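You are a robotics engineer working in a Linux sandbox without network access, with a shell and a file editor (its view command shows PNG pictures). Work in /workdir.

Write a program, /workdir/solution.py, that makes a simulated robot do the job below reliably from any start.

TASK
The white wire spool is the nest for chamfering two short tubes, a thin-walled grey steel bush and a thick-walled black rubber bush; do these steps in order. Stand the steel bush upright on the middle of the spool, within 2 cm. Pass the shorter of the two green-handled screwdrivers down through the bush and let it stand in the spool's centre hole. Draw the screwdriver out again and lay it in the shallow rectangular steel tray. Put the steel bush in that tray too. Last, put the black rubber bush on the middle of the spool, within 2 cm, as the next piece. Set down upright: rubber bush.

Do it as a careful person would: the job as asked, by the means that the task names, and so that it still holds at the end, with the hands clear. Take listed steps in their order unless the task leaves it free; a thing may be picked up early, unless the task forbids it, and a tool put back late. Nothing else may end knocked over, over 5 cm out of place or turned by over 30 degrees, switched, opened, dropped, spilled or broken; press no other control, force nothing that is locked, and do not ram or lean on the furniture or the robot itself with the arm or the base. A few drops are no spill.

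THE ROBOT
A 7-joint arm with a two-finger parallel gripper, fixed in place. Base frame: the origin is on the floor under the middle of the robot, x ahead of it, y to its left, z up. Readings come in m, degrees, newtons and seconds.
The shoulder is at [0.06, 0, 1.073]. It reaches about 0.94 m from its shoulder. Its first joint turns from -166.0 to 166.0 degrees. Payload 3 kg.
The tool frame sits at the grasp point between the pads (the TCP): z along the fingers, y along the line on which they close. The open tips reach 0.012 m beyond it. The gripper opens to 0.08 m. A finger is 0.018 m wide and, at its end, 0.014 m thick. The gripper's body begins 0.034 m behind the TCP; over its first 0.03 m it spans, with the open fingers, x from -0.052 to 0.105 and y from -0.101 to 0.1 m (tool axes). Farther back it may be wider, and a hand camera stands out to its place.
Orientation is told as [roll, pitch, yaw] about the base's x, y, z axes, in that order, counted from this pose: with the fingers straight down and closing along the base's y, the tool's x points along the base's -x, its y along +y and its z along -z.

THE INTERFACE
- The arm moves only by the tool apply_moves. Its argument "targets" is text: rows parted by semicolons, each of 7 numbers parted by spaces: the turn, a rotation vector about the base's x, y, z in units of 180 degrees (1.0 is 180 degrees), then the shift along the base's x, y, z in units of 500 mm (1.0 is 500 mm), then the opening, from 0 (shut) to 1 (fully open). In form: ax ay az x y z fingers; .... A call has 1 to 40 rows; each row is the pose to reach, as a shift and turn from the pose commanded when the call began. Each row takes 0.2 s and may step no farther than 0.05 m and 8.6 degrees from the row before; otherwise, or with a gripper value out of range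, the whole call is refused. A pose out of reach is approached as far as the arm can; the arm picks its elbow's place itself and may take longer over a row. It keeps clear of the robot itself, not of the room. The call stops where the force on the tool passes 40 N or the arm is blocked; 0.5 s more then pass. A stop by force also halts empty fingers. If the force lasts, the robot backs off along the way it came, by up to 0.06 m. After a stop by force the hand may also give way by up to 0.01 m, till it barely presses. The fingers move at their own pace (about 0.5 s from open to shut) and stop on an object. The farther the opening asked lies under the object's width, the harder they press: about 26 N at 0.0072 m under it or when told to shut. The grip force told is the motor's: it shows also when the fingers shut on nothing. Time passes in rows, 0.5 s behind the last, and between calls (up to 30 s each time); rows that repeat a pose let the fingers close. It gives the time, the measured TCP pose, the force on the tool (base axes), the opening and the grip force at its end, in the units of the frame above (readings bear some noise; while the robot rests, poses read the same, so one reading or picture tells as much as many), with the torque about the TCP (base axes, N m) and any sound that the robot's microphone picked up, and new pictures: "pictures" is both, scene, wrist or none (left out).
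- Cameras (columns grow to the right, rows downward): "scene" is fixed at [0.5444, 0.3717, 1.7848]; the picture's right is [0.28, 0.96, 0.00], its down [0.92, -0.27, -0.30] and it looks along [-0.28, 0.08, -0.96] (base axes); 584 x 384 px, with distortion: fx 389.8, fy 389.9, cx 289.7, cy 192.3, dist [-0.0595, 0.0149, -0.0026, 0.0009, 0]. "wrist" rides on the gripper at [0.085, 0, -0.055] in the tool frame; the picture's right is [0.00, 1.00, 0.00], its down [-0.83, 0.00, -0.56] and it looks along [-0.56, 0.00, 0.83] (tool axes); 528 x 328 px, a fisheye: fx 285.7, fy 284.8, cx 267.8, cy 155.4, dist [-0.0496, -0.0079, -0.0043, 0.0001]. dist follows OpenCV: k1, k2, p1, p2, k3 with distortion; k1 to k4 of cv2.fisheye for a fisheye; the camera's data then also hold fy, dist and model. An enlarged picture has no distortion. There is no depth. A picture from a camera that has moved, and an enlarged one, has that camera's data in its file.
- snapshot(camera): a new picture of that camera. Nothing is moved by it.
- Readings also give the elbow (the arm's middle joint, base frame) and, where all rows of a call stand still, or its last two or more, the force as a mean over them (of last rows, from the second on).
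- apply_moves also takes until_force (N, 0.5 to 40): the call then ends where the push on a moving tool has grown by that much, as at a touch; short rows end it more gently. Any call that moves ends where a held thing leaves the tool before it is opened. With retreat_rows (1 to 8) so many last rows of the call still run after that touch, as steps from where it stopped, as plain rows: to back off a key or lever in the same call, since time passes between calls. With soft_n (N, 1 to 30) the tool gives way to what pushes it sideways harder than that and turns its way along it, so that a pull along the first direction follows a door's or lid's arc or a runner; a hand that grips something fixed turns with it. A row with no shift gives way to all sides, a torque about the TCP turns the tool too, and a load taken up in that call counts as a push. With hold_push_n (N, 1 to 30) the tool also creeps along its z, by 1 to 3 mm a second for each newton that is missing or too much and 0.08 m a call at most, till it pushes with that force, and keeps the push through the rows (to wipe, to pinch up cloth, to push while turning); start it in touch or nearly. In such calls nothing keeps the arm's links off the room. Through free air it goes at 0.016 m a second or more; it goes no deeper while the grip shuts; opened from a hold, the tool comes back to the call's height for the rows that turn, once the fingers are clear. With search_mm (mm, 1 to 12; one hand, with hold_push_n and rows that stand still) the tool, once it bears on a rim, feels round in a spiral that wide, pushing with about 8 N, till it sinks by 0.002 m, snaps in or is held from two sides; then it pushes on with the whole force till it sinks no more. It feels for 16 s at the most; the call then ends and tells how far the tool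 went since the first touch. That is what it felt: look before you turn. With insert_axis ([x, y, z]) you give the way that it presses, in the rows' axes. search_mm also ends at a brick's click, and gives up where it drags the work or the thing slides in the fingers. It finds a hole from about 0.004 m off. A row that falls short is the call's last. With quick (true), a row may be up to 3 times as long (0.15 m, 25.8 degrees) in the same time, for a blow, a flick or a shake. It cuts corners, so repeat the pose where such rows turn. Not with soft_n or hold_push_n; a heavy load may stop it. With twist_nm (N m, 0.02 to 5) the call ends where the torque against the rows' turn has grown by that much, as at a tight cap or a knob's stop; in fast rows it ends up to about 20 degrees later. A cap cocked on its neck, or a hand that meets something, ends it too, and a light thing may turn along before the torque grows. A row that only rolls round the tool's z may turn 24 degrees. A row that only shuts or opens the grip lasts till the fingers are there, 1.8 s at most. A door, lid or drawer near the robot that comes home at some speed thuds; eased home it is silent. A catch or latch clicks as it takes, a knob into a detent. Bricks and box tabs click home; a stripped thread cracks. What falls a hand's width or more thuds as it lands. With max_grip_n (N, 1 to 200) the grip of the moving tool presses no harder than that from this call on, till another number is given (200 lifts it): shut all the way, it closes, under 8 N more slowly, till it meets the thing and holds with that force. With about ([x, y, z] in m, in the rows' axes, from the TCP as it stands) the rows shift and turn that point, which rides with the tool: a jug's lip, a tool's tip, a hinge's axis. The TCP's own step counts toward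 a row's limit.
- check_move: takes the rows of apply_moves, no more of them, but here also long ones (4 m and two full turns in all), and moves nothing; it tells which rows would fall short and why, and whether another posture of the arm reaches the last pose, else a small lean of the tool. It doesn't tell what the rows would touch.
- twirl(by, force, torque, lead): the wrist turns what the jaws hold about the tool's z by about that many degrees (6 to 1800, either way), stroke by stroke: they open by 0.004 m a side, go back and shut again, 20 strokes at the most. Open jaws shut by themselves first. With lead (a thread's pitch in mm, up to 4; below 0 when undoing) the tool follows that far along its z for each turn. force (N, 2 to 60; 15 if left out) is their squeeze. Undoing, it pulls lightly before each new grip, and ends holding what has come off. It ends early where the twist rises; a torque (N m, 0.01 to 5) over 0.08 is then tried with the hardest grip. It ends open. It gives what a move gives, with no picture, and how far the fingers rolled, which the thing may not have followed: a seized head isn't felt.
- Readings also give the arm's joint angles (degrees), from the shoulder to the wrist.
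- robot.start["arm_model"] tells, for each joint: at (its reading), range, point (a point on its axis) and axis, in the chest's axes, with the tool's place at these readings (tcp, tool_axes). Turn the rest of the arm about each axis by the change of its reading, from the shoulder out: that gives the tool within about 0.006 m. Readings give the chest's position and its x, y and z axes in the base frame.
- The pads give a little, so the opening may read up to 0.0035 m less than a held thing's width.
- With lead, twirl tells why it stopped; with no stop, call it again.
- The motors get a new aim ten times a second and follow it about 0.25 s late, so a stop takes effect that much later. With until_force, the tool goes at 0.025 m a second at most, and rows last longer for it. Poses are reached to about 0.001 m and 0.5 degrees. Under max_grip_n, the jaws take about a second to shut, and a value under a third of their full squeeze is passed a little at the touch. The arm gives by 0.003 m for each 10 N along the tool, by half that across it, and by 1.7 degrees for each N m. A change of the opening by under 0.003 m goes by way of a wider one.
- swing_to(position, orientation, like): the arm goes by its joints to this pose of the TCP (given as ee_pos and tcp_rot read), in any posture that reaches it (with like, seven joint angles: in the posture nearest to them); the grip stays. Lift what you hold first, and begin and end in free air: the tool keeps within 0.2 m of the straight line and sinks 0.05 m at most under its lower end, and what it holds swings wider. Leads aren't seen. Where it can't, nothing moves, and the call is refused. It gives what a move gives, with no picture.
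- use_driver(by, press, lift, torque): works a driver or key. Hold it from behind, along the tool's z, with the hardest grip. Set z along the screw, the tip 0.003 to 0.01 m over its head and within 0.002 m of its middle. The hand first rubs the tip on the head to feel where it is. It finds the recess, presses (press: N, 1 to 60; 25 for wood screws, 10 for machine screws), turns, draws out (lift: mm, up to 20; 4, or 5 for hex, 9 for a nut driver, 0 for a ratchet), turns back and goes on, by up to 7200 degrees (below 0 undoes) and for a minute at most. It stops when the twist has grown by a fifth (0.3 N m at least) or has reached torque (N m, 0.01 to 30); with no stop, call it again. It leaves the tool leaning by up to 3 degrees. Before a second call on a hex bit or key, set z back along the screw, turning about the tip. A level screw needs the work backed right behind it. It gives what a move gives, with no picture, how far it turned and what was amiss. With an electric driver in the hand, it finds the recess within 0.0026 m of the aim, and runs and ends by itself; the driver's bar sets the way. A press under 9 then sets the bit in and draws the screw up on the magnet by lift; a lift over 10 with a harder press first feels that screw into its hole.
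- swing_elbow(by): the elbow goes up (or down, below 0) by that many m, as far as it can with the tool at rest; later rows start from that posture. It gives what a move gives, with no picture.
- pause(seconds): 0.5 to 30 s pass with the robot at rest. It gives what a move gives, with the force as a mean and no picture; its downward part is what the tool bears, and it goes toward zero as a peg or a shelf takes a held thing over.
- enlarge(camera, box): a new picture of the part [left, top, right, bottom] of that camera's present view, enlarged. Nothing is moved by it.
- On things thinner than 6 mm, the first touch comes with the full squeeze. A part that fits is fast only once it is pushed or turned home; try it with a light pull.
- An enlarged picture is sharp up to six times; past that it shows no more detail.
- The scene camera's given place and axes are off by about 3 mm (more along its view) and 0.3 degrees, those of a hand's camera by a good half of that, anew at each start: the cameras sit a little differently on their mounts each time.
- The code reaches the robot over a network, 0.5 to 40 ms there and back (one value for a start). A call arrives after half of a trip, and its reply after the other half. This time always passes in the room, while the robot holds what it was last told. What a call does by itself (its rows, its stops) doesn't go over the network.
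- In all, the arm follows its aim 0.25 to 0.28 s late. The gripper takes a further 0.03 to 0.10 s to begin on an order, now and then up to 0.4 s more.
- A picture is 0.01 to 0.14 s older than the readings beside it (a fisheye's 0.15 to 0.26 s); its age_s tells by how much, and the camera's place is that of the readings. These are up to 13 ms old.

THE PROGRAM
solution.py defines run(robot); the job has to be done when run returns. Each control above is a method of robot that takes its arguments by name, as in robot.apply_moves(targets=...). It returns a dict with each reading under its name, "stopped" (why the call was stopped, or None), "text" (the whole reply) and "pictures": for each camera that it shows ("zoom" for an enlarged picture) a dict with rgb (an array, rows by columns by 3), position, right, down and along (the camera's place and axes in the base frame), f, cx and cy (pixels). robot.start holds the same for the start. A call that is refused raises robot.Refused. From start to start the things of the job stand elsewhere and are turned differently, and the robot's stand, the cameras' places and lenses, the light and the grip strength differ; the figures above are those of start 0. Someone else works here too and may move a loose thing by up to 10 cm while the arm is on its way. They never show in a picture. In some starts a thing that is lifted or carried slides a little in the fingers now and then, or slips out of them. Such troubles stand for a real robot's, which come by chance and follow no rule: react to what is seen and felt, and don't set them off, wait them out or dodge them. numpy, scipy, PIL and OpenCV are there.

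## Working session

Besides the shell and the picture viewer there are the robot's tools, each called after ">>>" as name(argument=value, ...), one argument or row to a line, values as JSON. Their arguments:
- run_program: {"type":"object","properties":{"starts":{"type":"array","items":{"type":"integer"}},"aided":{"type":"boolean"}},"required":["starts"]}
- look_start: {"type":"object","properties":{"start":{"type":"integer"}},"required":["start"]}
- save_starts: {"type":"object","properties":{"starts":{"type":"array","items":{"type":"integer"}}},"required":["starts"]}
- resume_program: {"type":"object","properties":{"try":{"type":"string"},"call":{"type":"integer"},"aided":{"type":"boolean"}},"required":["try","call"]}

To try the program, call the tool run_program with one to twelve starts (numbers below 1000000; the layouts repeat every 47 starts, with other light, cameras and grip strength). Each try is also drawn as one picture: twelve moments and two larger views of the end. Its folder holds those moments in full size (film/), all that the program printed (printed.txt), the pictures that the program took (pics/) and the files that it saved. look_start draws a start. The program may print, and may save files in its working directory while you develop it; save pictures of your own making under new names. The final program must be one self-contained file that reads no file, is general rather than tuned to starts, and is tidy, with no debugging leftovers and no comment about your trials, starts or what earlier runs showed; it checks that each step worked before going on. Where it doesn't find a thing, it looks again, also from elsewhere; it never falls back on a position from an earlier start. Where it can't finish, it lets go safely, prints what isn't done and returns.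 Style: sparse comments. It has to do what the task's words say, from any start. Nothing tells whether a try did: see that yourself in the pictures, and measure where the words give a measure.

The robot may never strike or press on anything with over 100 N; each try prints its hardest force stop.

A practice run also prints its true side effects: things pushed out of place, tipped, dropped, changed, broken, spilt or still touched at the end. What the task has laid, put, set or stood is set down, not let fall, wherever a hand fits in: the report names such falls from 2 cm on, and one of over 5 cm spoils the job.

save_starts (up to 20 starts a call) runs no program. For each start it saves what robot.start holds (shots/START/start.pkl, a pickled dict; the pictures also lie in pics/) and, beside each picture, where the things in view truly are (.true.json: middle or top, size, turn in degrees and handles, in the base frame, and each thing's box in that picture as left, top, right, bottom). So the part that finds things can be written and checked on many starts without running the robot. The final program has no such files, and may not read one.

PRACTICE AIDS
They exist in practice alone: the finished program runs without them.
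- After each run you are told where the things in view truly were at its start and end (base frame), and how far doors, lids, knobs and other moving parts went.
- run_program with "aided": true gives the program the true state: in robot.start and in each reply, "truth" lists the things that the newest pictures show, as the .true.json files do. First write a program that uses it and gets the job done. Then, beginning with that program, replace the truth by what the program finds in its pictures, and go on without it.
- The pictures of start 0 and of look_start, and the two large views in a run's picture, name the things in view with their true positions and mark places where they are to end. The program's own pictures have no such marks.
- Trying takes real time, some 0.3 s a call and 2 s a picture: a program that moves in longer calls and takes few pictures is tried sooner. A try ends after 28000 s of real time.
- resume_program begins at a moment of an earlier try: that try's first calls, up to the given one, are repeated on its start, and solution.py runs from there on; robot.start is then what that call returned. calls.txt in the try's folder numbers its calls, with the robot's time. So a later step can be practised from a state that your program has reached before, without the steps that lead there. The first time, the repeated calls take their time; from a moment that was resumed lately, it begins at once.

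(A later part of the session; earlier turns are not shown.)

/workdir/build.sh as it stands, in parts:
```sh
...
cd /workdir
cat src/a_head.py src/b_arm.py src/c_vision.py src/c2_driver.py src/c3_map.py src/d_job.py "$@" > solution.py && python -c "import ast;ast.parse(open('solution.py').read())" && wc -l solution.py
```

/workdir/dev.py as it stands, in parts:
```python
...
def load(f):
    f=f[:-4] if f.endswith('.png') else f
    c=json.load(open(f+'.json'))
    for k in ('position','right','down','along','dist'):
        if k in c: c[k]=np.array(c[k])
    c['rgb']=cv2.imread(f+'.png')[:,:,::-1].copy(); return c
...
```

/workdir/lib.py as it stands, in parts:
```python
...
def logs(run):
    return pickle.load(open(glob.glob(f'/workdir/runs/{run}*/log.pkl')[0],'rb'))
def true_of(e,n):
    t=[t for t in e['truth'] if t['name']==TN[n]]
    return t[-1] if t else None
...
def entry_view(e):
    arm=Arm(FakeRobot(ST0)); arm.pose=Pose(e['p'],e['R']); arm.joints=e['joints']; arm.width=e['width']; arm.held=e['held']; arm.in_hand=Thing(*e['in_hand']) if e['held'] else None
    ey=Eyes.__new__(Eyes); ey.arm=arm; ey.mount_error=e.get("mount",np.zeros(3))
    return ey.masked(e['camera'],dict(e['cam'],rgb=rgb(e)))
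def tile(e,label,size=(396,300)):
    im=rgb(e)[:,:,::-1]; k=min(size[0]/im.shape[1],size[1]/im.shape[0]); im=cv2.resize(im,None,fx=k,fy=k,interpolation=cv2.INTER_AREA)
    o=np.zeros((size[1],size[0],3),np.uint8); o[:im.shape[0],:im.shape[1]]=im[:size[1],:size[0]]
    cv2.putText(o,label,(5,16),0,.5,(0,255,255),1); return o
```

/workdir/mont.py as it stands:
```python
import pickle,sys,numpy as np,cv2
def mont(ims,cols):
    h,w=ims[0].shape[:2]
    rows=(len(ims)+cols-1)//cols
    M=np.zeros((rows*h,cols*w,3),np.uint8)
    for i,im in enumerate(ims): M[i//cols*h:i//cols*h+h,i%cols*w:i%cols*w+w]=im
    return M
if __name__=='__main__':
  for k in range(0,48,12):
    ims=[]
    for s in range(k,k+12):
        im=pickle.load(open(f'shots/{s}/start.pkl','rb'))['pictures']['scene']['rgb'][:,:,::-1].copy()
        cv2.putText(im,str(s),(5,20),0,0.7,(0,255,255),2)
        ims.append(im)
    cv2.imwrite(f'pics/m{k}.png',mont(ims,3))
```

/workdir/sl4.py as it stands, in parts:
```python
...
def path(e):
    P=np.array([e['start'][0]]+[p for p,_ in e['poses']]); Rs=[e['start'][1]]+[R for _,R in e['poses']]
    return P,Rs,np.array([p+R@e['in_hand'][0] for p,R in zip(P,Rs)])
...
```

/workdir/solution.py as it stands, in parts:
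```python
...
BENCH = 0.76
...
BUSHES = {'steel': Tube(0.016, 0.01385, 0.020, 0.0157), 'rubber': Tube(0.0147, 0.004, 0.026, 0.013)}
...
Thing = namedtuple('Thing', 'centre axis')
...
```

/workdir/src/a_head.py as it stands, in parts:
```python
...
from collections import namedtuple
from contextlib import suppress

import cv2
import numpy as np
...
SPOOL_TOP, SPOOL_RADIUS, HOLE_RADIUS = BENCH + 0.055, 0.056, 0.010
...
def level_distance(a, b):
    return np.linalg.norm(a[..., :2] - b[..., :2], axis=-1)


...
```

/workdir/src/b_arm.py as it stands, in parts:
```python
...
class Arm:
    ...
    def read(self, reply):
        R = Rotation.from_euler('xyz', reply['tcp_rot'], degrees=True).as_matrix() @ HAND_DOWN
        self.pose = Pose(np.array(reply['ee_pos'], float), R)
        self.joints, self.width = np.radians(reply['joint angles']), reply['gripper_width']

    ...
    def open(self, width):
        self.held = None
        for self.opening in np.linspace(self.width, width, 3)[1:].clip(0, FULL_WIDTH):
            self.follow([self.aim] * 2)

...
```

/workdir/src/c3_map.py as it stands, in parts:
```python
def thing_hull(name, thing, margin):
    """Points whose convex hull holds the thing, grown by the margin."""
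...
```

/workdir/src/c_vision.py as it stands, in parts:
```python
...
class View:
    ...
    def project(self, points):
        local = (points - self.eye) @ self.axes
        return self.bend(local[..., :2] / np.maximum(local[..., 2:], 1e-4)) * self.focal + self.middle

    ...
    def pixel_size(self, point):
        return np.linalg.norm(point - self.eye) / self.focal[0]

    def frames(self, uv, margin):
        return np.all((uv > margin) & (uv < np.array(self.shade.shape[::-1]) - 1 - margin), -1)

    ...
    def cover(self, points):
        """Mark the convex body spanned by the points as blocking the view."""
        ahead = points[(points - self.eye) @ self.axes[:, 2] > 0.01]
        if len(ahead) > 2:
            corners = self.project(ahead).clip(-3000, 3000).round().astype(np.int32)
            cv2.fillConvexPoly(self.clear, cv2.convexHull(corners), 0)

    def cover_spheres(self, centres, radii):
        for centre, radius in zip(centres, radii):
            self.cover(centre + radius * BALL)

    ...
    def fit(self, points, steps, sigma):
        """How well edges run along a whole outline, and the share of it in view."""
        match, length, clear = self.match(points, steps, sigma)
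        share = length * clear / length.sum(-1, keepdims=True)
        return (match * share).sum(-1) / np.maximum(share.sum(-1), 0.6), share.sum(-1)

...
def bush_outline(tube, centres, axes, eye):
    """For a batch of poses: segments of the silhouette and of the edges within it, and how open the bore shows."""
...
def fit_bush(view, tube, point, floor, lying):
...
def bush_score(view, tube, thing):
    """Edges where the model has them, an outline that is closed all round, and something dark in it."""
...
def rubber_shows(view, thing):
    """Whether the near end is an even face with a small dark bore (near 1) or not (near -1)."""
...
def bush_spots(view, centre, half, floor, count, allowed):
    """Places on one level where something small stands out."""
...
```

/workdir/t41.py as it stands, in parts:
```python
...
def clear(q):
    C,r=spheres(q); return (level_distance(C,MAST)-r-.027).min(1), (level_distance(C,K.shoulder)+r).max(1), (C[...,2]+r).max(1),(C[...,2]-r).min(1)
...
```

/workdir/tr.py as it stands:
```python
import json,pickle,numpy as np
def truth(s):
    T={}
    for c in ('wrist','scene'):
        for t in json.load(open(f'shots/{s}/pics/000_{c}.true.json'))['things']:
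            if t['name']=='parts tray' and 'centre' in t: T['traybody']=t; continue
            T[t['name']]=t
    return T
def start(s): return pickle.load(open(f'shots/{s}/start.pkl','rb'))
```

```bash
cd /workdir && sed -n 360,700p src/d_job.py; cat src/t_log.py
```

```text
    def on_spool(self, name, in_hand):
        if not can_stand(name, in_hand, SPOOL_TOP):
            return [], 0.0
        middle = self.things['spool'].centre
        return [resting_pose(name, in_hand, middle, SPOOL_TOP, azimuth) for azimuth in range(0, 360, 15)], 0.0

    def in_hole(self, _name, in_hand):
        tilt = standing_tilt(-in_hand.axis)
        if not -80 < tilt < -15:
            return [], 0.0
        tip = at_height(self.things['steel'].centre, BENCH)
        axes = [hand_axes(azimuth, tilt) for azimuth in range(0, 360, 10)]
        return [Pose(tip - R @ (in_hand.centre + TIP * in_hand.axis), R) for R in axes], min(abs(tilt + 51) / 12, 2)

    def in_tray(self, name, in_hand):
        tray, poses, bias = self.things['tray'], [], []
        others = np.vstack([body_spheres(other, self.things[other])[0] for other in LOOSE if other != name])
        if name == 'driver':
            turns = np.array([0, 25, 50, 130, 155, 180, 205, 230, 310, 335])
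            spots = [(u, v) for u in (-0.025, 0, 0.025) for v in (-0.025, 0, 0.025)]
        elif can_stand(name, in_hand, TRAY_FLOOR):
            turns = np.arange(0, 360, 45)
            spots = [(u, v) for u in np.linspace(-0.072, 0.072, 5) for v in (-0.037, 0, 0.037)]
        else:
            return [], 0.0
        for u, v in spots:
            spot = tray.centre + u * tray.axis + v * np.cross(UP, tray.axis)
            for azimuth in bearing(tray.axis) + turns:
                pose = resting_pose(name, in_hand, spot, TRAY_FLOOR, azimuth)
                centres, radii = body_spheres(name, to_room(pose, in_hand))
                rim = -(tray_distance(tray, centres) + radii).max()
                apart = level_distance(centres[:, None], others).min()
                if rim > 0.014 and apart > 0.035:
                    poses.append(pose)
                    bias.append(max(0, 1 - rim / 0.035) + 2 * max(0, 1 - apart / 0.065))
        return poses, np.array(bias)

    def on_bench(self, name, in_hand):
        """Clear places on the bench, from which the thing is easily taken up again."""
        bench, near = self.eyes.map, self.things[name].centre if self.arm.held is None else self.arm.pose.p
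        spots = at_height(near, BENCH) + box_points((-0.28, 0.28), (-0.28, 0.28), (0, 0), 0.04)[::2]
        ways = heading(np.arange(0, 360, 30))
        spots, ways = np.repeat(spots, len(ways), 0), np.tile(ways, (len(spots), 1))
        body = spots[:, None] + ways[:, None] * np.linspace(-0.06, 0.06, 5)[:, None] * (name == 'driver')
        room = np.minimum(bench.inward(body) - 0.02, bench.read(bench.to_used, body) + 0.015)
        for other, distance, _ in self.plan.solids(body, name):
            room = np.minimum(room, tray_distance(self.things['tray'], body) if other == 'tray' else distance)
        outward = unit((spots - self.arm.kinematics.shoulder) * [1, 1, 0])
        bias = 40 * np.maximum(0, 0.07 - room.min(1)) + 3 * level_distance(spots, near)
        bias += np.abs(np.sum(ways * outward, 1) - 0.4)
        bias += 8 * np.maximum(0, WIRE_REACH - 0.08 - level_distance(spots, self.things['spool'].centre))
        chosen = [i for i in np.argsort(bias)[:60] if room[i].min() > 0.03]
        if not chosen:
            return [], 0.0
        places = list(zip(spots[chosen], bearing(ways[chosen])))
        tilt, turn = 40 if name == 'driver' else 0, 180 if in_hand.axis[0] < 0 else 0
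        later = [Pose(spot + 0.018 * UP, hand_axes(azimuth, tilt)) for spot, azimuth in places]
        poses = [resting_pose(name, in_hand, spot, BENCH, azimuth + turn) for spot, azimuth in places]
        return poses, bias[chosen] + self.plan.rate(later, name)[1]

    def rate_places(self, name, in_hand, placings):
        poses, bias = placings(name, in_hand)
        if not poses:
            return poses, None, np.array([np.inf])
        joints, cost = self.plan.rate(poses, name)
        return poses, joints, cost + bias + settling_cost(name, poses[0].R @ in_hand.axis)

    # Handling

    def rate_grasps(self, name, placings):
        thing, poses, bias = self.things[name], [], []
        floor = floor_under(self.things, thing.centre)
        for group, cost in grasps(name, thing, floor if thing.centre[2] > floor else BENCH):
            poses += group
            bias += [*cost + self.rate_places(name, to_tool(group[0], thing), placings)[2].min()]
        joints, cost = self.plan.rate(poses, name)
        return poses, joints, cost + bias + self.plan.snagging(poses, name), min(bias)

    def choose_grasps(self, name, placings):
        """Grasps fit for the place, or, where those are all awkward, for setting the thing on the bench first."""
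        poses, joints, cost, best = self.rate_grasps(name, placings)
        if cost.min() < min(best + 4.5 + 2 * self.detours, WORST_COST):
            return poses, joints, cost
        return self.rate_grasps(name, self.on_bench)[:3]

    def drag_clear(self, name, grasps):
        """Where other things hinder every grasp, slide the thing into the open under the shut fingertips."""
        arm, plan, (centre, axis) = self.arm, self.plan, self.things[name]
        hindrance = plan.hindrance(grasps, name).min()
        if hindrance < 5 or self.on_the_spool(name):
            return False
        shift, later = plan.best_drag(name, grasps[::len(grasps) // 60 + 1])
        rise = half_height(name, axis)
        axes = [hand_axes(azimuth, tilt) for tilt in (0, 12, 24) for azimuth in range(0, 360, 15)]
        presses = [Pose(centre + rise * UP - 0.012 * R[:, 2], R) for R in axes]
        joints, cost = plan.rate(presses, name, 0.0)
        cost = np.maximum(cost, plan.rate([shifted(pose, shift) for pose in presses], name, 0.0)[1])
        if later + cost.min() / 2 + self.drags > hindrance or cost.min() > WORST_COST:
            return False
        self.drags, arm.opening = self.drags + 1, 0.0
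        press = plan.reach(presses, joints, plan.ranked(joints, cost + np.repeat([0, 1.5, 3], 24)), 0.04)
        arm.settle(raised(press, 0.025))
        if arm.lower(press.p[2] - 0.008, press.p[2] + 0.008):
            arm.drag(shift)
            self.things[name] = Thing(centre + shift, axis)
        arm.rise(0.04, 0.005)
        return True

    def line_up(self, name, placings):
        """Bring the open hand over the thing as it now lies, and return the pose in which to take it."""
        arm, plan, eyes = self.arm, self.plan, self.eyes
        unseen = 0
        for _ in range(8):
            arm.opening, eyes.strands = OPEN_WIDTH[name], NO_POINTS
            _, joints, cost = self.choose_grasps(name, placings)
            eyes.note_wire(name, self.look(name, joints[np.argmin(cost + 0.25 * np.abs(joints - arm.joints).sum(1))]))
            if np.any(level_distance(eyes.strands, self.things[name].centre) < 0.045):
                plan.face(name, self.things[name].centre, 0.17, dislike=from_above)
                eyes.note_wire(name, eyes.shoot())
            poses, joints, cost = self.choose_grasps(name, placings)
            if self.drag_clear(name, [poses[i] for i in np.flatnonzero(np.isfinite(cost))] or poses):
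                continue
            grasp = plan.reach(poses, joints, plan.ranked(joints, cost), 0.05)
            before = self.things[name]
            if eyes.find(name, eyes.shoot(), before.centre, 0.03):
                shift = (self.things[name].centre - before.centre) * [1, 1, 0]
                if np.linalg.norm(shift) < 0.007 and self.things[name].axis @ before.axis > 0.97:
                    return shifted(grasp, shift)
            self.things[name], unseen = before, unseen + 1
            if unseen > 2:
                return grasp
        raise Setback(f'the {NAMES[name]} could not be got at')

    def pick(self, name, placings):
        arm = self.arm
        self.set_down.discard(name)
        grasp = self.line_up(name, placings)
        arm.settle(raised(grasp, 0.035))
        if arm.lower(grasp.p[2], grasp.p[2] + 0.004, 4.0) and arm.pose.p[2] > grasp.p[2] + 0.003:
            self.plan.blocked.append(grasp)
            raise Setback(f'the hand met something above the {NAMES[name]}')
        arm.grip(name, self.things[name])
        self.fresh.discard(name)
        if name == 'driver' and upright(self.things[name]):
            arm.rise(0.12, 0.006)
            self.eyes.check_grip(self.eyes.shoot())
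        else:
            arm.rise(0.04, 0.01)

    def carry(self, placings, above):
        arm = self.arm
        poses, joints, cost = self.rate_places(arm.held, arm.in_hand, placings)
        if not poses:
            raise Setback(f'there is no place for the {NAMES[arm.held]}')
        return self.plan.reach(poses, joints, self.plan.ranked(joints, cost), above)

    def let_go(self):
        arm = self.arm
        name = arm.held
        arm.rise(0.0007)
        self.things[name] = to_room(arm.pose, arm.in_hand)
        arm.open(OPEN_WIDTH[name])
        self.failures = 0

    def put(self, placings, target):
        arm, eyes = self.arm, self.eyes
        name = arm.held
        for attempt in range(2):
            place = self.carry(placings, 0.05)
            view = eyes.shoot()
            eyes.check_grip(view)
            if target is None or eyes.still_there(target, view) or attempt:
                break
            self.look(target)
        place = nearest(placings(name, arm.in_hand)[0] or [place], place)
        arm.settle(raised(place, 0.04))
        if not arm.lower(place.p[2] - 0.012, place.p[2] + 0.014, 6.0 if name == 'driver' else 3.0):
            raise Setback(f'nothing bore the {NAMES[name]} where it was to be set down')
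        if arm.pose.p[2] > place.p[2] + (0.016 if target else 0.035):
            raise Setback(f'the {NAMES[name]} met something on its way down')
        self.let_go()
        self.set_down.add(name)
        arm.rise(0.06)
        self.look(name)

    def feel_through(self, place):
        """Lower the screwdriver, feeling round for the bore where its handle catches; True once it is down."""
        arm, z = self.arm, place.p[2]
        touched = arm.lower(z - 0.012, z + 0.082)
        for turn in (0, 60, -60, 120, -120, 180):
            if not (touched and z + 0.011 < arm.pose.p[2] < z + 0.03):
                break
            arm.rise(0.004)
            arm.settle(Pose(at_height(place.p + 0.003 * heading(bearing(place.R[:, 0]) + turn), arm.aim.p[2]), place.R))
            touched = arm.lower(z - 0.012, z + 0.082)
        return touched and arm.pose.p[2] < z + 0.011

    def stand_driver(self):
        """Pass the held screwdriver through the bush; let go of it only once it is felt and seen to be in."""
        arm, eyes = self.arm, self.eyes
        place = self.carry(self.in_hole, 0.10)
        eyes.check_grip(eyes.shoot())
        sag = Rotation.from_euler('y', -SAG_GUESSES[self.failures], degrees=True)
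        sagged = Thing(arm.in_hand.centre, sag.apply(arm.in_hand.axis))
        place = nearest(self.in_hole('driver', sagged)[0] or [place], place)
        arm.settle(raised(place, 0.09))
        if not self.feel_through(place) or (eyes.collar(eyes.shoot()) or COLLAR) > COLLAR - 0.01:
            arm.move(raised(place, 0.10), 0.006)
            raise Setback('the screwdriver did not go through the bush into the hole')
        arm.in_hand = sagged
        self.let_go()
        arm.move(shifted(arm.aim, -0.055 * arm.aim.R[:, 2]), 0.01)
        arm.wait(2.0)
        seen = eyes.find('driver', eyes.shoot(), self.things['driver'].centre, 0.03)
        if not (seen and upright(self.things['driver'])):
            self.look('driver')
        self.driver_stood = upright(self.things['driver']) and self.on_the_spool('driver')

    # What is done and what is due

    def on_the_spool(self, name):
        centre = self.things[name].centre
        return name != self.arm.held and centre[2] > SPOOL_TOP and floor_under(self.things, centre) == SPOOL_TOP

    def nested(self, name, within):
        thing = self.things[name]
        return (name in self.set_down and self.on_the_spool(name) and top_up(thing)
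                and level_distance(thing.centre, self.things['spool'].centre) < within)

    def stowed(self, name):
        centres, _ = body_spheres(name, self.things[name])
        return (name in self.set_down and (name == 'driver' or top_up(self.things[name]))
                and tray_distance(self.things['tray'], centres).max() < 0 and centres[:, 2].max() < TRAY_RIM)

    def steps_left(self):
        steel_nested = self.driver_stood or self.nested('steel', 0.006)
        steps = [(steel_nested, 'steel', self.on_spool, 'spool', 'stand the steel bush on the spool'),
                 (self.driver_stood, 'driver', self.in_hole, 'spool', 'stand the screwdriver in the spool'),
                 (self.stowed('driver'), 'driver', self.in_tray, 'tray', 'lay the screwdriver in the tray'),
                 (self.stowed('steel'), 'steel', self.in_tray, 'tray', 'put the steel bush in the tray'),
                 (self.nested('rubber', 0.010), 'rubber', self.on_spool, 'spool', 'stand the rubber bush on the spool')]
        return [Step(*step) for done, *step in steps if not done]

    def advance(self, step):
        """Take the next action toward the step."""
        arm = self.arm
        in_the_way = [name for name in LOOSE
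                      if step.placings == self.on_spool and name != step.name and self.on_the_spool(name)]
        if arm.held and (arm.held != step.name or in_the_way or self.failures >= len(SAG_GUESSES)
                         or self.rate_places(arm.held, arm.in_hand, step.placings)[2].min() >= WORST_COST):
            self.detours += 1
            self.put(self.on_bench, None)
        elif step.target not in self.fresh:
            self.look('steel' if step.placings == self.in_hole else step.target)
            self.fresh.add(step.target)
        elif in_the_way:
            self.pick(in_the_way[0], self.on_bench)
        elif not arm.held:
            self.pick(step.name, step.placings)
        elif step.placings == self.in_hole:
            self.stand_driver()
        else:
            self.put(step.placings, step.target)

    def recover(self, trouble):
        arm = self.arm
        print(f'{trouble}; trying again')
        self.failures += 1
        self.fresh.clear()
        if isinstance(trouble, Slip):
            centre, axis = self.eyes.releases[trouble.name] = trouble.release
            axis = heading(bearing(axis)) if trouble.name == 'driver' else axis
            self.things[trouble.name] = Thing(at_height(centre, floor_under(self.things, centre) + 0.012), axis)
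            self.eyes.glimpse, self.failures = None, 0
        if arm.aim.p[2] < SWING_HEIGHT:
            arm.follow(between(arm.aim, raised(arm.aim, 0.05), 0.01))
        if isinstance(trouble, Slip):
            arm.open(OPEN_WIDTH[trouble.name])
            self.look(trouble.name)
            if self.on_the_spool('steel'):
                self.look('steel')

    def work(self):
        self.survey()
        trouble, gauged, reviewed = None, False, False
        for _ in range(90):
            try:
                if trouble:
                    last, trouble = trouble, None
                    self.recover(last)
                if not gauged:
                    gauged = True
                    self.gauge()
                steps = self.steps_left()
                if steps:
                    reviewed = False
                    self.advance(steps[0])
                elif reviewed:
                    return
                else:
                    for name in ('tray', 'driver', 'steel'):
                        self.look(name)
                    reviewed = True
            except (Setback, self.arm.robot.Refused) as error:
                if self.failures > 9:
                    raise Lost(error) from error
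                trouble = error

    def leave(self):
        """Set down whatever is still held, and lift the hand clear."""
        arm = self.arm
        troubles = Setback, Lost, arm.robot.Refused
        if arm.held:
            with suppress(*troubles):
                self.put(self.on_bench, None)
        if arm.held:
            with suppress(*troubles):
                arm.lower(BENCH, BENCH + 0.04)
        with suppress(*troubles):
            arm.open(max(arm.width, 0.05))
            arm.follow(between(arm.aim, raised(arm.aim, 0.10), 0.02))


def run(robot):
    job = Job(robot)
    try:
        job.work()
    except Exception as error:
        print(f'Giving up: {error}.')
    job.leave()
    if len(job.things) < len(NAMES):
        print('Not done: the job could not be begun.')
    else:
        for step in job.steps_left():
            print(f'Not done: {step.words}.')


# ---- development logging (not part of the final program) ----
import pickle, time, traceback
LOG=[]; OUT=open('log.txt','w')
TN={'winding wire spool':'spool','parts tray':'tray','steel bush':'steel','hard rubber bush':'rubber','short screwdriver':'driver'}
STATE={'truth':[], 't':0}
def say(*a):
    print('%6.1f'%STATE['t'],*a,file=OUT); OUT.flush()
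def true_of(n):
    t=[t for t in STATE['truth'] if TN.get(t['name'])==n]
    return t[-1] if t else None
def err(n,th):
    t=true_of(n)
    if t is None or th is None: return None
    c=np.array(t.get('centre',t.get('top')),float); m=th.centre+(.0385*th.axis if n=='driver' else 0)
    d=(m-c)*1e3
    return (d[:2] if n in('spool','tray') else d).round(1),'tilt',t.get('tilt'),t.get('foot_top_z')
def wrap(obj,name,after=None,before=None):
    f=getattr(obj,name) if not isinstance(obj,dict) else obj[name]
    def g(*a,**k):
        if before: before(*a,**k)
        r=f(*a,**k)
        if after: after(r,*a,**k)
        return r
    g.__name__=name
    if isinstance(obj,dict): obj[name]=g
    else: setattr(obj,name,g)
_run=run
def nm(x): return getattr(x,'__name__',x)
def run(robot):
    np.set_printoptions(precision=3,suppress=True,linewidth=200)
    if 'scene' not in (robot.start.get('pictures') or {}): robot.start['pictures']=robot.snapshot(camera='scene')['pictures']
    T0=time.time(); STATE['truth']=robot.start.get('truth',[]); J={}
    def moved(r,**k):
        STATE['t']=r['t']
        if r['stopped']: say('   STOP',r['stopped'][:50],r['ee_pos'],r['force'],r['gripper_width'])
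    wrap(robot,'apply_moves',moved); wrap(robot,'swing_to',lambda r,**k:say('   SWING',r['stopped']))
    wrap(robot,'check_move',lambda r,**k:'short' in r['text'] and say('   CHECK',r['text'][:230].replace('\n',' ')))
    def shot(r,camera,box=None):
        if r.get('truth') is not None and not box: STATE['truth']=r['truth']
        j=J['job']; a=j.arm; c=dict(list(r['pictures'].values())[0]); c['rgb']=cv2.imencode('.png',c['rgb'])[1]
        LOG.append(dict(mount=j.eyes.mount_error.copy(),camera=camera,zoom=bool(box),cam=c,truth=STATE['truth'],p=a.pose.p,R=a.pose.R,joints=a.joints,width=a.width,held=a.held,in_hand=tuple(a.in_hand) if a.held else None,things={k:tuple(v) for k,v in j.things.items()}))
    wrap(robot,'snapshot',shot); wrap(robot,'enlarge',shot)
    wrap(Job,'__init__',lambda r,s,rb:J.update(job=s))
    wrap(Eyes,'find',lambda r,s,n,v,c,h:say('  find',n,'#%d'%(len(LOG)-1),r,s.things[n].centre if r else '',s.things[n].axis.round(2) if r and n!='spool' else '',*(err(n,s.things[n]) or ['-']) if r else ''))
    wrap(Eyes,'survey',lambda r,s,v,n:say('  survey',n,'missing',r,[(k,err(k,s.things[k])[0]) for k in n if k in s.things and true_of(k)]))
    wrap(Eyes,'still_there',lambda r,s,n,v:say('  still',n,r))
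    def gripped(r,s,v):
        a=s.arm; e=err(a.held,to_room(a.pose,a.in_hand))
        say('  inhand',a.held,'#%d'%(len(LOG)-1),'w %.4f'%a.width,a.in_hand.centre*1e3,'ang %.1f'%np.degrees(np.arctan2(a.in_hand.axis[2],a.in_hand.axis[0])),'toolerr',(a.pose.R.T@e[0],*e[1:]) if e else None)
    wrap(Eyes,'check_grip',gripped)
    G=globals()
    wrap(G,'best_bush',lambda r,v,p,f:(LOG and LOG[-1].setdefault('spots',[]).append((p,f)),say('    bush #%d'%(len(LOG)-1),'%.2f'%r[0],r[1],'up' if upright(r[2]) else 'lying',r[2].centre)))
    wrap(G,'top_shows',lambda r,*a:say('    topshows %.2f'%r))
    wrap(G,'collar_place',lambda r,*a:say('    collar',r and round(r*1e3,1)))
    wrap(Eyes,'learn_mount',lambda r,s,x:say('  mount',r,s.mount_error*1e3,[p[:2] for p,_,_ in x]))
    wrap(Eyes,'note_wire',lambda r,s,n,v:len(s.strands) and say('  wire #%d'%(len(LOG)-1),len(s.strands)))
    wrap(Planner,'best_drag',lambda r,s,n,g:say('  best_drag',r,'hindrance %.1f'%s.hindrance(g,n).min()))
    wrap(Arm,'swing',lambda r,s,*a:say('  swing',r,s.pose.p,np.degrees(s.joints).round()))
    wrap(Arm,'drag',lambda r,s,b:say('  DRAG',b,s.pose.p))
    wrap(G,'lying_driver',lambda r,*a:say('    lying %.2f'%r[0],r[1].centre))
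    wrap(G,'standing_driver',lambda r,*a:r[0]>.2 and say('    standing %.2f'%r[0],r[1].centre,r[1].axis))
    wrap(G,'leaning_driver',lambda r,*a:say('    leaning %.2f'%r[0],r[1].centre,r[1].axis))
    for f in ('find_spool','find_tray'): wrap(G,f,lambda r,*a,f=f:say('    '+f,['%.2f'%x[0] for x in r[:3]]))
    for m in ('pick','put','stand_driver','look','search','recover','let_go','leave'):
        wrap(Job,m,before=lambda s,*a,m=m,**k:say(m,*[nm(x) for x in a if not isinstance(x,np.ndarray)],'(%.0fs)'%(time.time()-T0)))
    wrap(Job,'choose_grasps',lambda r,s,n,p:say('  grasp cost %.2f'%r[2].min()))
    wrap(Arm,'lower',lambda r,s,z,*a:say('  lower',r,'%.1f mm above end'%((s.pose.p[2]-z)*1e3)))
    wrap(Arm,'grip',lambda r,s,*a:say('  grip %.4f'%s.width,s.in_hand.centre*1e3,s.in_hand.axis))
    _work=Job.work
    def work(s):
        try: _work(s)
        except Exception: say(traceback.format_exc()); raise
    Job.work=work
    if 'inject' in G: inject(robot,J)
    try: _run(robot)
    except Exception: say(traceback.format_exc()); raise
    finally:
        say('end (%.0fs)'%(time.time()-T0)); pickle.dump(LOG,open('log.pkl','wb'))
```

```bash
cd /workdir && cat lib.py && cat chk.py stood.py lg.sh && ls runs | tail -50 && sed -n '/recover/,$p' runs/025_start34/log.txt | tail -70 | cut -c1-200
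```

```text
import glob,pickle,json,time,sys
from tr import *
from mont import mont
exec(''.join(open(f'/workdir/src/{f}.py').read() for f in ('a_head','b_arm','c_vision','c2_driver','c3_map','d_job')))
np.set_printoptions(precision=3,suppress=True,linewidth=200)
TN={'spool':'winding wire spool','tray':'parts tray','steel':'steel bush','rubber':'hard rubber bush','driver':'short screwdriver'}
def tc(T,n):
    t=T[TN[n]]
    return np.array(t.get('centre',t.get('top')))
class FakeRobot:
    def __init__(s,st): s.start=st
ST0=start(0)
def scene_view(st):
    arm=Arm(FakeRobot(st)); e=Eyes.__new__(Eyes); e.arm=arm
    return e.masked('scene',st['pictures']['scene']),arm
def logs(run):
    return pickle.load(open(glob.glob(f'/workdir/runs/{run}*/log.pkl')[0],'rb'))
def true_of(e,n):
    t=[t for t in e['truth'] if t['name']==TN[n]]
    return t[-1] if t else None
def rgb(e): return cv2.imdecode(e['cam']['rgb'],1)
def entry_view(e):
    arm=Arm(FakeRobot(ST0)); arm.pose=Pose(e['p'],e['R']); arm.joints=e['joints']; arm.width=e['width']; arm.held=e['held']; arm.in_hand=Thing(*e['in_hand']) if e['held'] else None
    ey=Eyes.__new__(Eyes); ey.arm=arm; ey.mount_error=e.get("mount",np.zeros(3))
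    return ey.masked(e['camera'],dict(e['cam'],rgb=rgb(e)))
def tile(e,label,size=(396,300)):
    im=rgb(e)[:,:,::-1]; k=min(size[0]/im.shape[1],size[1]/im.shape[0]); im=cv2.resize(im,None,fx=k,fy=k,interpolation=cv2.INTER_AREA)
    o=np.zeros((size[1],size[0],3),np.uint8); o[:im.shape[0],:im.shape[1]]=im[:size[1],:size[0]]
    cv2.putText(o,label,(5,16),0,.5,(0,255,255),1); return o
# condensed verdicts from aided logs
from lib import *
import os,re
for d in sorted(glob.glob(f'runs/{sys.argv[1]}_*'),key=lambda d:int(d.split('start')[1])):
    if not os.path.exists(d+'/log.pkl'): print(d,'no log'); continue
    L=pickle.load(open(d+'/log.pkl','rb')); txt=open(d+'/log.txt').read(); last={}; stood=None
    for e in L:
        T={n:true_of(e,n) for n in ('spool','steel','rubber','driver')}
        if e['zoom']: continue
        last.update({n:t for n,t in T.items() if t})
        if T['driver'] and T['steel'] and T['spool'] and not e['held'] and T['driver']['foot_top_z'][1]>.87 and T['driver']['foot_top_z'][0]<.77 and stood is None:
            stood='steel off %.1f tilt %d, tip z %.3f'%(1e3*level_distance(np.array(T['steel']['centre']),np.array(T['spool']['centre'])),T['steel']['tilt'],T['driver']['foot_top_z'][0])
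    r=last.get('rubber'); 
    print(d[5:],stood,'| rubber off %.1f tilt %d steel tilt %d'%(1e3*level_distance(np.array(r['centre']),np.array(last['spool']['centre'])),r['tilt'],last['steel']['tilt']),'| picks',len(re.findall(r'\d pick ',txt)),'drags',txt.count('DRAG'),'search',txt.count(' search '),'miss',len(re.findall(r'find \w+ #\d+ False',txt)),'CHECK',txt.count('CHECK'))
import sys, glob, os, cv2, numpy as np
W,H=396,246; ims=[]
for d in sorted(glob.glob(f'runs/{sys.argv[1]}_*'),key=lambda d:int(d.split('start')[1])):
    calls=[l.split() for l in open(d+'/calls.txt') if l[0].isdigit()]
    fs=[f for f in sorted(glob.glob(d+'/pics/*.png'),key=lambda f:int(os.path.basename(f).split('_')[0])) if not os.path.basename(f).startswith('000')]
    shots=[i for i,c in enumerate(calls) if c[-1] in('snapshot','enlarge')]
    assert len(shots)==len(fs),(d,len(shots),len(fs))
    ps=[i for i,c in enumerate(calls) if c[-1]=='pause']
    f=fs[shots.index(ps[-1]+1)]
    im=cv2.resize(cv2.imread(f),(W,H),interpolation=cv2.INTER_AREA)
    cv2.putText(im,d[9:]+f' pauses {len(ps)} t={calls[ps[-1]][1]}',(3,14),0,0.5,(0,255,255),1); ims.append(im)
while len(ims)%4: ims.append(np.zeros((H,W,3),np.uint8))
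cv2.imwrite('pics/a.png',np.vstack([np.hstack(ims[i:i+4]) for i in range(0,len(ims),4)]))
#!/bin/bash
grep -h -v -E "topshows 0.[3-9]|find_spool|find_tray|grasp cost|  bush #|   lying|still |handle_ends|^ *[0-9.]+ look " runs/$1/log.txt | sed -E 's/array\(//g; s/ +/ /g; s/\[0. 0. 1.\]//; s/stopped in row/row/; s/the force on the tool changed b?y?/force/' | cut -c1-170
021_start290
021_start291
021_start292
021_start293
022_start294
022_start295
022_start296
022_start297
022_start298
022_start299
022_start300
022_start301
022_start302
022_start303
022_start304
022_start305
023_start306
023_start307
023_start308
023_start309
023_start310
023_start311
023_start312
023_start313
023_start314
023_start315
023_start316
023_start317
024_start24
024_start285
024_start292
024_start299
024_start313
024_start34
025_start24
025_start285
025_start292
025_start299
025_start313
025_start34
026_start24
026_start285
026_start292
026_start295
026_start297
026_start298
026_start299
026_start305
026_start313
026_start34
 311.9     topshows 0.51
 311.9     bush #115 0.14 steel lying [0.227 0.772 0.776]
 311.9     bush #116 0.07 steel up [0.215 0.58  0.825]
 311.9     bush #117 0.08 steel up [0.276 0.589 0.77 ]
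 311.9     bush #118 0.05 steel lying [0.251 0.798 0.776]
 311.9     bush #119 0.18 steel lying [0.032 0.647 0.776]
 311.9   find rubber #119 False  
 317.8     bush #121 0.61 steel up [0.351 0.59  0.77 ]
 317.8     topshows 0.69
 317.8     bush #122 0.23 steel lying [0.279 0.585 0.776]
 317.8     bush #123 0.17 steel up [0.472 0.553 0.774]
 317.8     bush #124 0.09 steel up [0.213 0.534 0.77 ]
 317.8     bush #125 0.00 steel lying [0.54  0.498 0.776]
 317.8     bush #126 0.00 steel up [0.488 0.507 0.77 ]
 317.8   find rubber #126 False  
 323.4     bush #128 0.11 steel up [0.741 0.377 0.77 ]
 323.4     bush #129 0.08 steel up [0.569 0.487 0.77 ]
 323.4     bush #130 0.04 steel up [0.621 0.498 0.77 ]
 323.4     bush #131 0.07 steel up [0.733 0.375 0.77 ]
 323.4     bush #132 0.09 steel lying [0.499 0.525 0.776]
 323.4     bush #133 0.11 steel lying [0.455 0.225 0.776]
 323.4   find rubber #133 False  
 328.1     bush #135 0.10 steel lying [0.899 0.191 0.776]
 328.1     bush #136 0.07 steel lying [0.757 0.358 0.776]
 328.1     bush #137 0.08 steel lying [0.898 0.221 0.776]
 328.1   find rubber #137 False  
 333.1     bush #139 0.07 steel lying [ 0.927 -0.209  0.776]
 333.1     bush #140 0.06 steel lying [ 0.928 -0.208  0.776]
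 333.1     bush #141 -0.07 steel lying [ 0.818 -0.116  0.776]
 333.1     bush #142 0.09 steel lying [ 0.754 -0.074  0.776]
 333.1     bush #143 0.09 steel lying [ 0.726 -0.046  0.776]
 333.1     bush #144 0.09 steel lying [0.9   0.189 0.776]
 333.1   find rubber #144 False  
 339.0     bush #146 0.03 steel up [0.763 0.373 0.77 ]
 339.0     bush #147 0.03 steel up [0.776 0.353 0.77 ]
 339.0     bush #148 0.09 steel lying [0.903 0.168 0.776]
 339.0     bush #149 0.02 steel up [0.766 0.479 0.77 ]
 339.0     bush #150 -0.03 steel lying [0.748 0.388 0.776]
 339.0     bush #151 0.12 steel lying [0.897 0.203 0.776]
 339.0   find rubber #151 False  
 344.6     bush #153 0.13 steel lying [0.578 0.485 0.776]
 344.6     bush #154 0.12 steel lying [0.759 0.384 0.776]
 344.6     bush #155 0.04 steel up [0.77 0.36 0.77]
 344.6     bush #156 0.11 steel up [0.791 0.664 0.77 ]
 344.6     bush #157 0.08 steel lying [0.595 0.509 0.776]
 344.6     bush #158 0.09 steel lying [0.614 0.534 0.776]
 344.6   find rubber #158 False  
 350.0     bush #160 0.66 steel up [0.351 0.59  0.77 ]
 350.0     topshows 0.68
 350.0     bush #161 0.14 steel up [0.472 0.553 0.774]
 350.0     bush #162 0.08 steel lying [0.598 0.718 0.78 ]
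 350.0     bush #163 0.12 steel lying [0.686 0.655 0.78 ]
 350.0     bush #164 0.07 steel lying [0.511 0.643 0.78 ]
 350.0     bush #165 0.01 steel lying [0.622 0.521 0.776]
 350.0   find rubber #165 False  
 355.7     bush #167 0.10 steel lying [0.23  0.778 0.776]
 355.7     bush #168 0.07 steel lying [0.243 0.787 0.776]
 355.7     bush #169 0.07 steel up [0.246 0.607 0.77 ]
 355.7     bush #170 0.05 steel up [0.236 0.615 0.77 ]
 355.7     bush #171 0.04 steel lying [0.3   0.826 0.776]
 355.7     bush #172 -0.02 steel lying [0.489 0.886 0.776]
 355.7   find rubber #172 False  
Giving up: the rubber bush could not be found.
 355.7 leave (705s)
Not done: stand the steel bush on the spool.
Not done: stand the screwdriver in the spool.
Not done: lay the screwdriver in the tray.
Not done: put the steel bush in the tray.
Not done: stand the rubber bush on the spool.
 362.5 end (710s)
```

```bash
cd /workdir && cat > t46.py <<'E'
from lib import *
L=logs('025_start34')
ims=[]
for i in (49,50,54,58,61,65,68,69):
    e=L[i]; v=entry_view(e); t=true_of(e,'rubber')
    print(i,e['camera'],e['zoom'],t and (np.round(t['centre'],3),t.get('tilt'),t.get('turn'),t.get('foot_top_z')),np.round(e['things']['spool'][0],3))
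    ims.append(tile(e,str(i),(480,300)))
cv2.imwrite('pics/a.png',np.vstack([np.hstack(ims[i:i+4]) for i in (0,4)]))
E
python t46.py
```

```text
49 wrist False None [0.213 0.572 0.815]
50 wrist False (array([0.275, 0.586, 0.775]), 98, None, [0.753, 0.796]) [0.213 0.572 0.815]
54 wrist True (array([0.275, 0.586, 0.775]), 98, None, [0.753, 0.796]) [0.213 0.572 0.815]
58 wrist False (array([0.275, 0.586, 0.775]), 98, None, [0.753, 0.796]) [0.213 0.572 0.815]
61 wrist True (array([0.275, 0.586, 0.775]), 98, None, [0.753, 0.796]) [0.213 0.572 0.815]
65 wrist False (array([0.275, 0.586, 0.775]), 98, None, [0.753, 0.796]) [0.213 0.572 0.815]
68 wrist True (array([0.275, 0.586, 0.775]), 98, None, [0.753, 0.796]) [0.213 0.572 0.815]
69 wrist True (array([0.275, 0.586, 0.775]), 98, None, [0.753, 0.796]) [0.213 0.572 0.815]
```

View /workdir/pics/a.png

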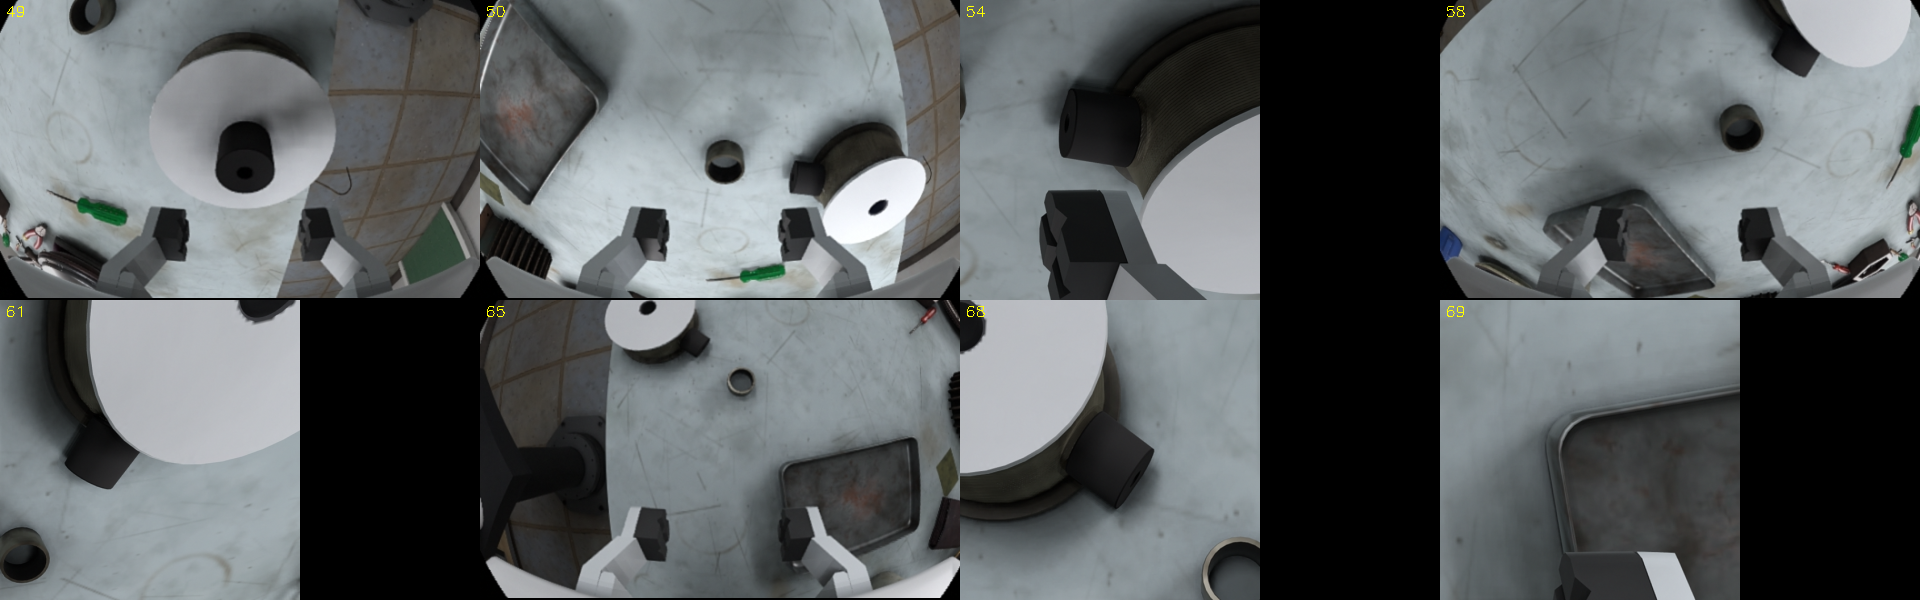

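```bash
cd /workdir && cat > t47.py <<'E'
from lib import *
L=logs('025_start34')
for i in (50,54,58,61,65,68):
    e=L[i]; t=true_of(e,'rubber'); c=np.array(t['centre']); spool=Thing(*e['things']['spool'])
    for masked in (0,1):
        v=entry_view(e)
        if masked: v.cover(thing_hull('spool',spool,0.0))
        out=[]
        for name,tube in (*BUSHES.items(),):
            for lying in (False,True):
                th=fit_bush(v,tube,c,BENCH,lying)
                sig=0.0005/v.pixel_size(c)
                sil=bush_outline(tube,th.centre[None],th.axis[None],v.eye)[0]
                out.append('%s%s %.2f sil %.2f/%.2f d%.0f'%(name[0],'L' if lying else 'U',bush_score(v,tube,th),*[x[0] for x in v.fit(*sil,sig)],1e3*level_distance(th.centre,c)))
        print(i,'px %.2f'%(1e3*v.pixel_size(c)),masked,' | '.join(out),'rs %.2f'%rubber_shows(v,th),np.round(th.axis,2))
E
python t47.py; grep -n -A14 'recover' runs/025_start34/log.txt | tail -0; awk '/#49/{f=1} f{print; n++} n>40{exit}' runs/025_start34/log.txt | cut -c1-170
```

```text
50 px 0.83 0 sU 0.16 sil 0.26/1.00 d0 | sL 0.25 sil 0.47/0.81 d3 | rU 0.24 sil 0.33/0.78 d6 | rL 0.36 sil 0.47/1.00 d2 rs -0.71 [1.   0.07 0.  ]
50 px 0.83 1 sU 0.23 sil 0.39/0.63 d1 | sL 0.18 sil 0.38/0.46 d2 | rU 0.21 sil 0.33/0.58 d3 | rL 0.41 sil 0.75/0.58 d3 rs -0.54 [1.   0.05 0.  ]
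54 px 0.26 0 sU 0.11 sil 0.14/1.00 d4 | sL 0.17 sil 0.31/1.00 d5 | rU 0.20 sil 0.29/0.77 d7 | rL 0.31 sil 0.47/1.00 d4 rs -0.58 [1.   0.05 0.  ]
54 px 0.26 1 sU 0.17 sil 0.30/0.65 d2 | sL 0.20 sil 0.47/0.58 d5 | rU 0.20 sil 0.32/0.59 d3 | rL 0.34 sil 0.61/0.58 d4 rs -0.59 [1.   0.05 0.  ]
58 px 0.65 0 sU 0.16 sil 0.19/1.00 d2 | sL 0.17 sil 0.32/1.00 d4 | rU 0.15 sil 0.25/1.00 d5 | rL 0.38 sil 0.56/1.00 d1 rs -0.05 [0.99 0.12 0.  ]
58 px 0.65 1 sU 0.20 sil 0.36/0.63 d1 | sL 0.25 sil 0.56/0.60 d4 | rU 0.22 sil 0.36/0.66 d5 | rL 0.48 sil 0.77/0.63 d2 rs 0.00 [0.99 0.12 0.  ]
61 px 0.36 0 sU 0.13 sil 0.17/1.00 d4 | sL 0.17 sil 0.30/1.00 d3 | rU 0.13 sil 0.20/1.00 d3 | rL 0.15 sil 0.28/1.00 d2 rs -0.40 [-0.05  1.    0.  ]
61 px 0.36 1 sU 0.14 sil 0.23/0.70 d3 | sL 0.23 sil 0.46/0.63 d3 | rU 0.18 sil 0.30/0.69 d2 | rL 0.20 sil 0.38/0.67 d2 rs -0.38 [-0.1   0.99  0.  ]
65 px 1.13 0 sU 0.13 sil 0.19/1.00 d3 | sL 0.16 sil 0.26/1.00 d10 | rU 0.23 sil 0.26/1.00 d11 | rL 0.28 sil 0.47/1.00 d3 rs -0.35 [0.99 0.12 0.  ]
65 px 1.13 1 sU 0.19 sil 0.30/0.67 d4 | sL 0.28 sil 0.55/0.56 d2 | rU 0.21 sil 0.34/0.68 d6 | rL 0.37 sil 0.68/0.54 d3 rs -0.35 [0.99 0.12 0.  ]
68 px 0.27 0 sU 0.17 sil 0.23/1.00 d7 | sL 0.18 sil 0.34/1.00 d2 | rU 0.20 sil 0.27/1.00 d8 | rL 0.35 sil 0.48/1.00 d1 rs -0.49 [0.99 0.16 0.  ]
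68 px 0.27 1 sU 0.18 sil 0.30/0.71 d4 | sL 0.28 sil 0.47/0.70 d7 | rU 0.21 sil 0.32/0.69 d5 | rL 0.26 sil 0.49/0.62 d0 rs -0.18 [-0.19  0.98  0.  ]
 239.7     bush #49 0.77 rubber up [0.213 0.57  0.828]
 239.7   find rubber #49 True [0.213 0.57  0.828] [0. 0. 1.] -
 245.3   lower False -0.9 mm above end
 246.8   grip 0.0293 [-0.571 -0.     3.202] [-0. -0. -1.]
 248.6 put at_home None (436s)
 251.0    STOP stopped in row 9: the held thing left the tool; th [0.3666, 0.5431, 0.8604] [2.2, -2.3, -1.0] 0.0
 251.0 SLIPTEXT stopped in row 9: the held thing left the tool; the commanded pose is now the measured one | 704, 1.302] joints allow a turn about the tool's z of: [210.0
 251.0 recover the rubber bush slipped out of the fingers (440s)
the rubber bush slipped out of the fingers; trying again
 255.1 look rubber (444s)
 256.6     bush #51 -0.14 steel lying [0.349 0.545 0.776]
 256.6     bush #52 0.73 steel up [0.35 0.59 0.77]
 256.6     topshows 0.59
 256.6     bush #53 0.73 steel up [0.35 0.59 0.77]
 256.6     topshows 0.48
 256.6     bush #54 0.28 steel lying [0.276 0.583 0.776]
 256.6     bush #55 0.10 steel lying [0.465 0.543 0.78 ]
 256.6     bush #56 -0.01 steel up [0.484 0.562 0.774]
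 256.6     bush #57 0.10 steel up [0.245 0.548 0.825]
 256.6   find rubber #57 False  
 263.6     bush #59 -0.18 steel up [0.361 0.54  0.77 ]
 263.6     bush #60 0.67 steel up [0.35 0.59 0.77]
 263.6     topshows 0.42
 263.6     bush #61 0.14 steel lying [0.276 0.583 0.776]
 263.6     bush #62 0.22 steel up [0.471 0.554 0.774]
 263.6     bush #63 0.08 steel lying [0.262 0.542 0.776]
 263.6     bush #64 0.06 steel lying [0.534 0.501 0.776]
 263.6     bush #64 0.14 steel up [0.266 0.539 0.825]
 263.6   find rubber #64 False  
 270.3     bush #66 -0.16 steel up [0.373 0.56  0.77 ]
 270.3     bush #67 0.50 steel up [0.351 0.589 0.77 ]
 270.3     topshows 0.72
 270.3     bush #68 0.23 steel lying [0.275 0.582 0.776]
 270.3     bush #69 0.13 steel up [0.474 0.554 0.774]
 270.3     bush #70 0.09 steel up [0.583 0.704 0.774]
 270.3     bush #71 0.18 steel lying [0.279 0.583 0.78 ]
 270.3     bush #72 0.09 steel lying [0.246 0.537 0.78 ]
 270.3     bush #73 0.06 steel up [0.235 0.538 0.77 ]
 270.3     bush #74 0.10 steel lying [0.214 0.576 0.831]
 270.3   find rubber #74 False  
 270.3 search ['rubber'] (499s)
```

```bash
cd /workdir && python - <<'E'
import re
p='src/c_vision.py'; s=open(p).read()
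s=s.replace('''    def cover_spheres(self, centres, radii):
''','''    def without(self, points):
        view = copy(self)
        view.clear = self.clear.copy()
        view.cover(points)
        return view

    def cover_spheres(self, centres, radii):
''')
open(p,'w').write(s)
p='src/a_head.py'; s=open(p).read()
s=s.replace('from contextlib import suppress\n','from contextlib import suppress\nfrom copy import copy\n')
open(p,'w').write(s)
E
cat > t48.py <<'E'
from lib import *
import os
def by_spool(view,name,spool):
    view=view.without(thing_hull('spool',spool,0.0))
    tube=BUSHES[name]; out=[]
    for value,point,_ in bush_spots(view,spool.centre,SPOOL_RADIUS+0.025,BENCH,2,lambda p:level_distance(p,spool.centre)>SPOOL_RADIUS):
        for lying in (False,True):
            th=fit_bush(view,tube,point,BENCH,lying)
            out.append((bush_score(view,tube,th),th,value))
    return max(out,key=lambda f:f[0]) if out else (0,None,0)
if __name__=='__main__':
  L=logs('025_start34')
  for i,e in enumerate(L):
    if i<50 or e['zoom'] or e['camera']!='wrist': continue
    v=entry_view(e); spool=Thing(*e['things']['spool'])
    if not v.frames(v.project(spool.centre),0): continue
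    t0=time.time(); s,th,val=by_spool(v,'rubber',spool)
    print(i,'%.2f val %.2f'%(s,val),th and (th.centre,th.axis.round(2)),'px %.2f'%(1e3*v.pixel_size(spool.centre)),'%.1fs'%(time.time()-t0))
  res=[]
  for d in sorted(glob.glob('runs/02[01]_*'))+sorted(glob.glob('runs/019_*')):
    if not os.path.exists(d+'/log.pkl'): continue
    L=pickle.load(open(d+'/log.pkl','rb')); n=0
    for i,e in enumerate(L):
        if e['zoom'] or e['camera']!='wrist' or 'spool' not in e['things'] or e['held'] or i%3: continue
        v=entry_view(e); spool=Thing(*e['things']['spool'])
        if not v.frames(v.project(spool.centre),0): continue
        for name in BUSHES:
            s,th,val=by_spool(v,name,spool)
            if th is None: continue
            near=min([level_distance(np.array(true_of(e,n)['centre']),th.centre) for n in BUSHES if true_of(e,n) and true_of(e,n)['centre'][2]<.8] or [1])
            res.append((s,val,d,i,name,near))
  res.sort(reverse=True)
  print(len(res))
  for r in res[:25]: print('%.2f %.2f %s %d %s %.3f'%r)
E
timeout 560 python t48.py
```

```text
50 0.41 val 0.95 (array([0.272, 0.587, 0.773]), array([1.  , 0.05, 0.  ])) px 0.85 0.2s
65 0.37 val 1.02 (array([0.273, 0.585, 0.773]), array([0.99, 0.14, 0.  ])) px 1.10 0.2s
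112 0.19 val 0.63 (array([0.275, 0.585, 0.773]), array([0.99, 0.16, 0.  ])) px 0.99 0.2s
152 0.25 val 0.56 (array([0.275, 0.585, 0.773]), array([0.92, 0.39, 0.  ])) px 2.00 0.2s
159 0.27 val 0.98 (array([0.281, 0.588, 0.773]), array([0., 0., 1.])) px 1.49 0.2s
166 0.12 val 0.50 (array([0.157, 0.622, 0.773]), array([-0.63,  0.78,  0.  ])) px 1.21 0.2s
164
0.28 0.63 runs/021_start288 15 rubber 0.188
0.25 0.72 runs/021_start282 33 rubber 0.267
0.25 0.77 runs/020_start27 57 rubber 0.154
0.24 0.93 runs/021_start292 15 rubber 0.187
0.23 0.55 runs/021_start287 21 rubber 0.133
0.22 0.78 runs/021_start287 9 steel 0.127
0.22 0.61 runs/021_start283 30 rubber 0.183
0.22 0.72 runs/021_start282 33 steel 0.270
0.22 0.51 runs/021_start293 12 rubber 0.191
0.21 0.78 runs/021_start287 9 rubber 0.123
0.21 0.93 runs/021_start292 15 steel 0.188
0.21 0.79 runs/021_start287 3 rubber 0.129
0.21 0.55 runs/020_start27 57 steel 0.153
0.20 0.90 runs/021_start286 9 steel 0.125
0.20 1.01 runs/020_start27 63 rubber 0.180
0.20 0.81 runs/021_start288 12 steel 0.171
0.20 0.94 runs/021_start289 33 rubber 0.178
0.19 1.01 runs/020_start27 63 steel 0.190
0.19 0.61 runs/021_start283 30 steel 0.179
0.19 0.71 runs/021_start285 24 rubber 0.170
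0.19 0.94 runs/021_start292 3 rubber 0.196
0.19 0.79 runs/021_start287 3 steel 0.127
0.19 0.71 runs/021_start289 36 rubber 0.123
0.18 0.94 runs/021_start292 3 steel 0.199
0.18 0.75 runs/021_start291 3 rubber 0.134
```

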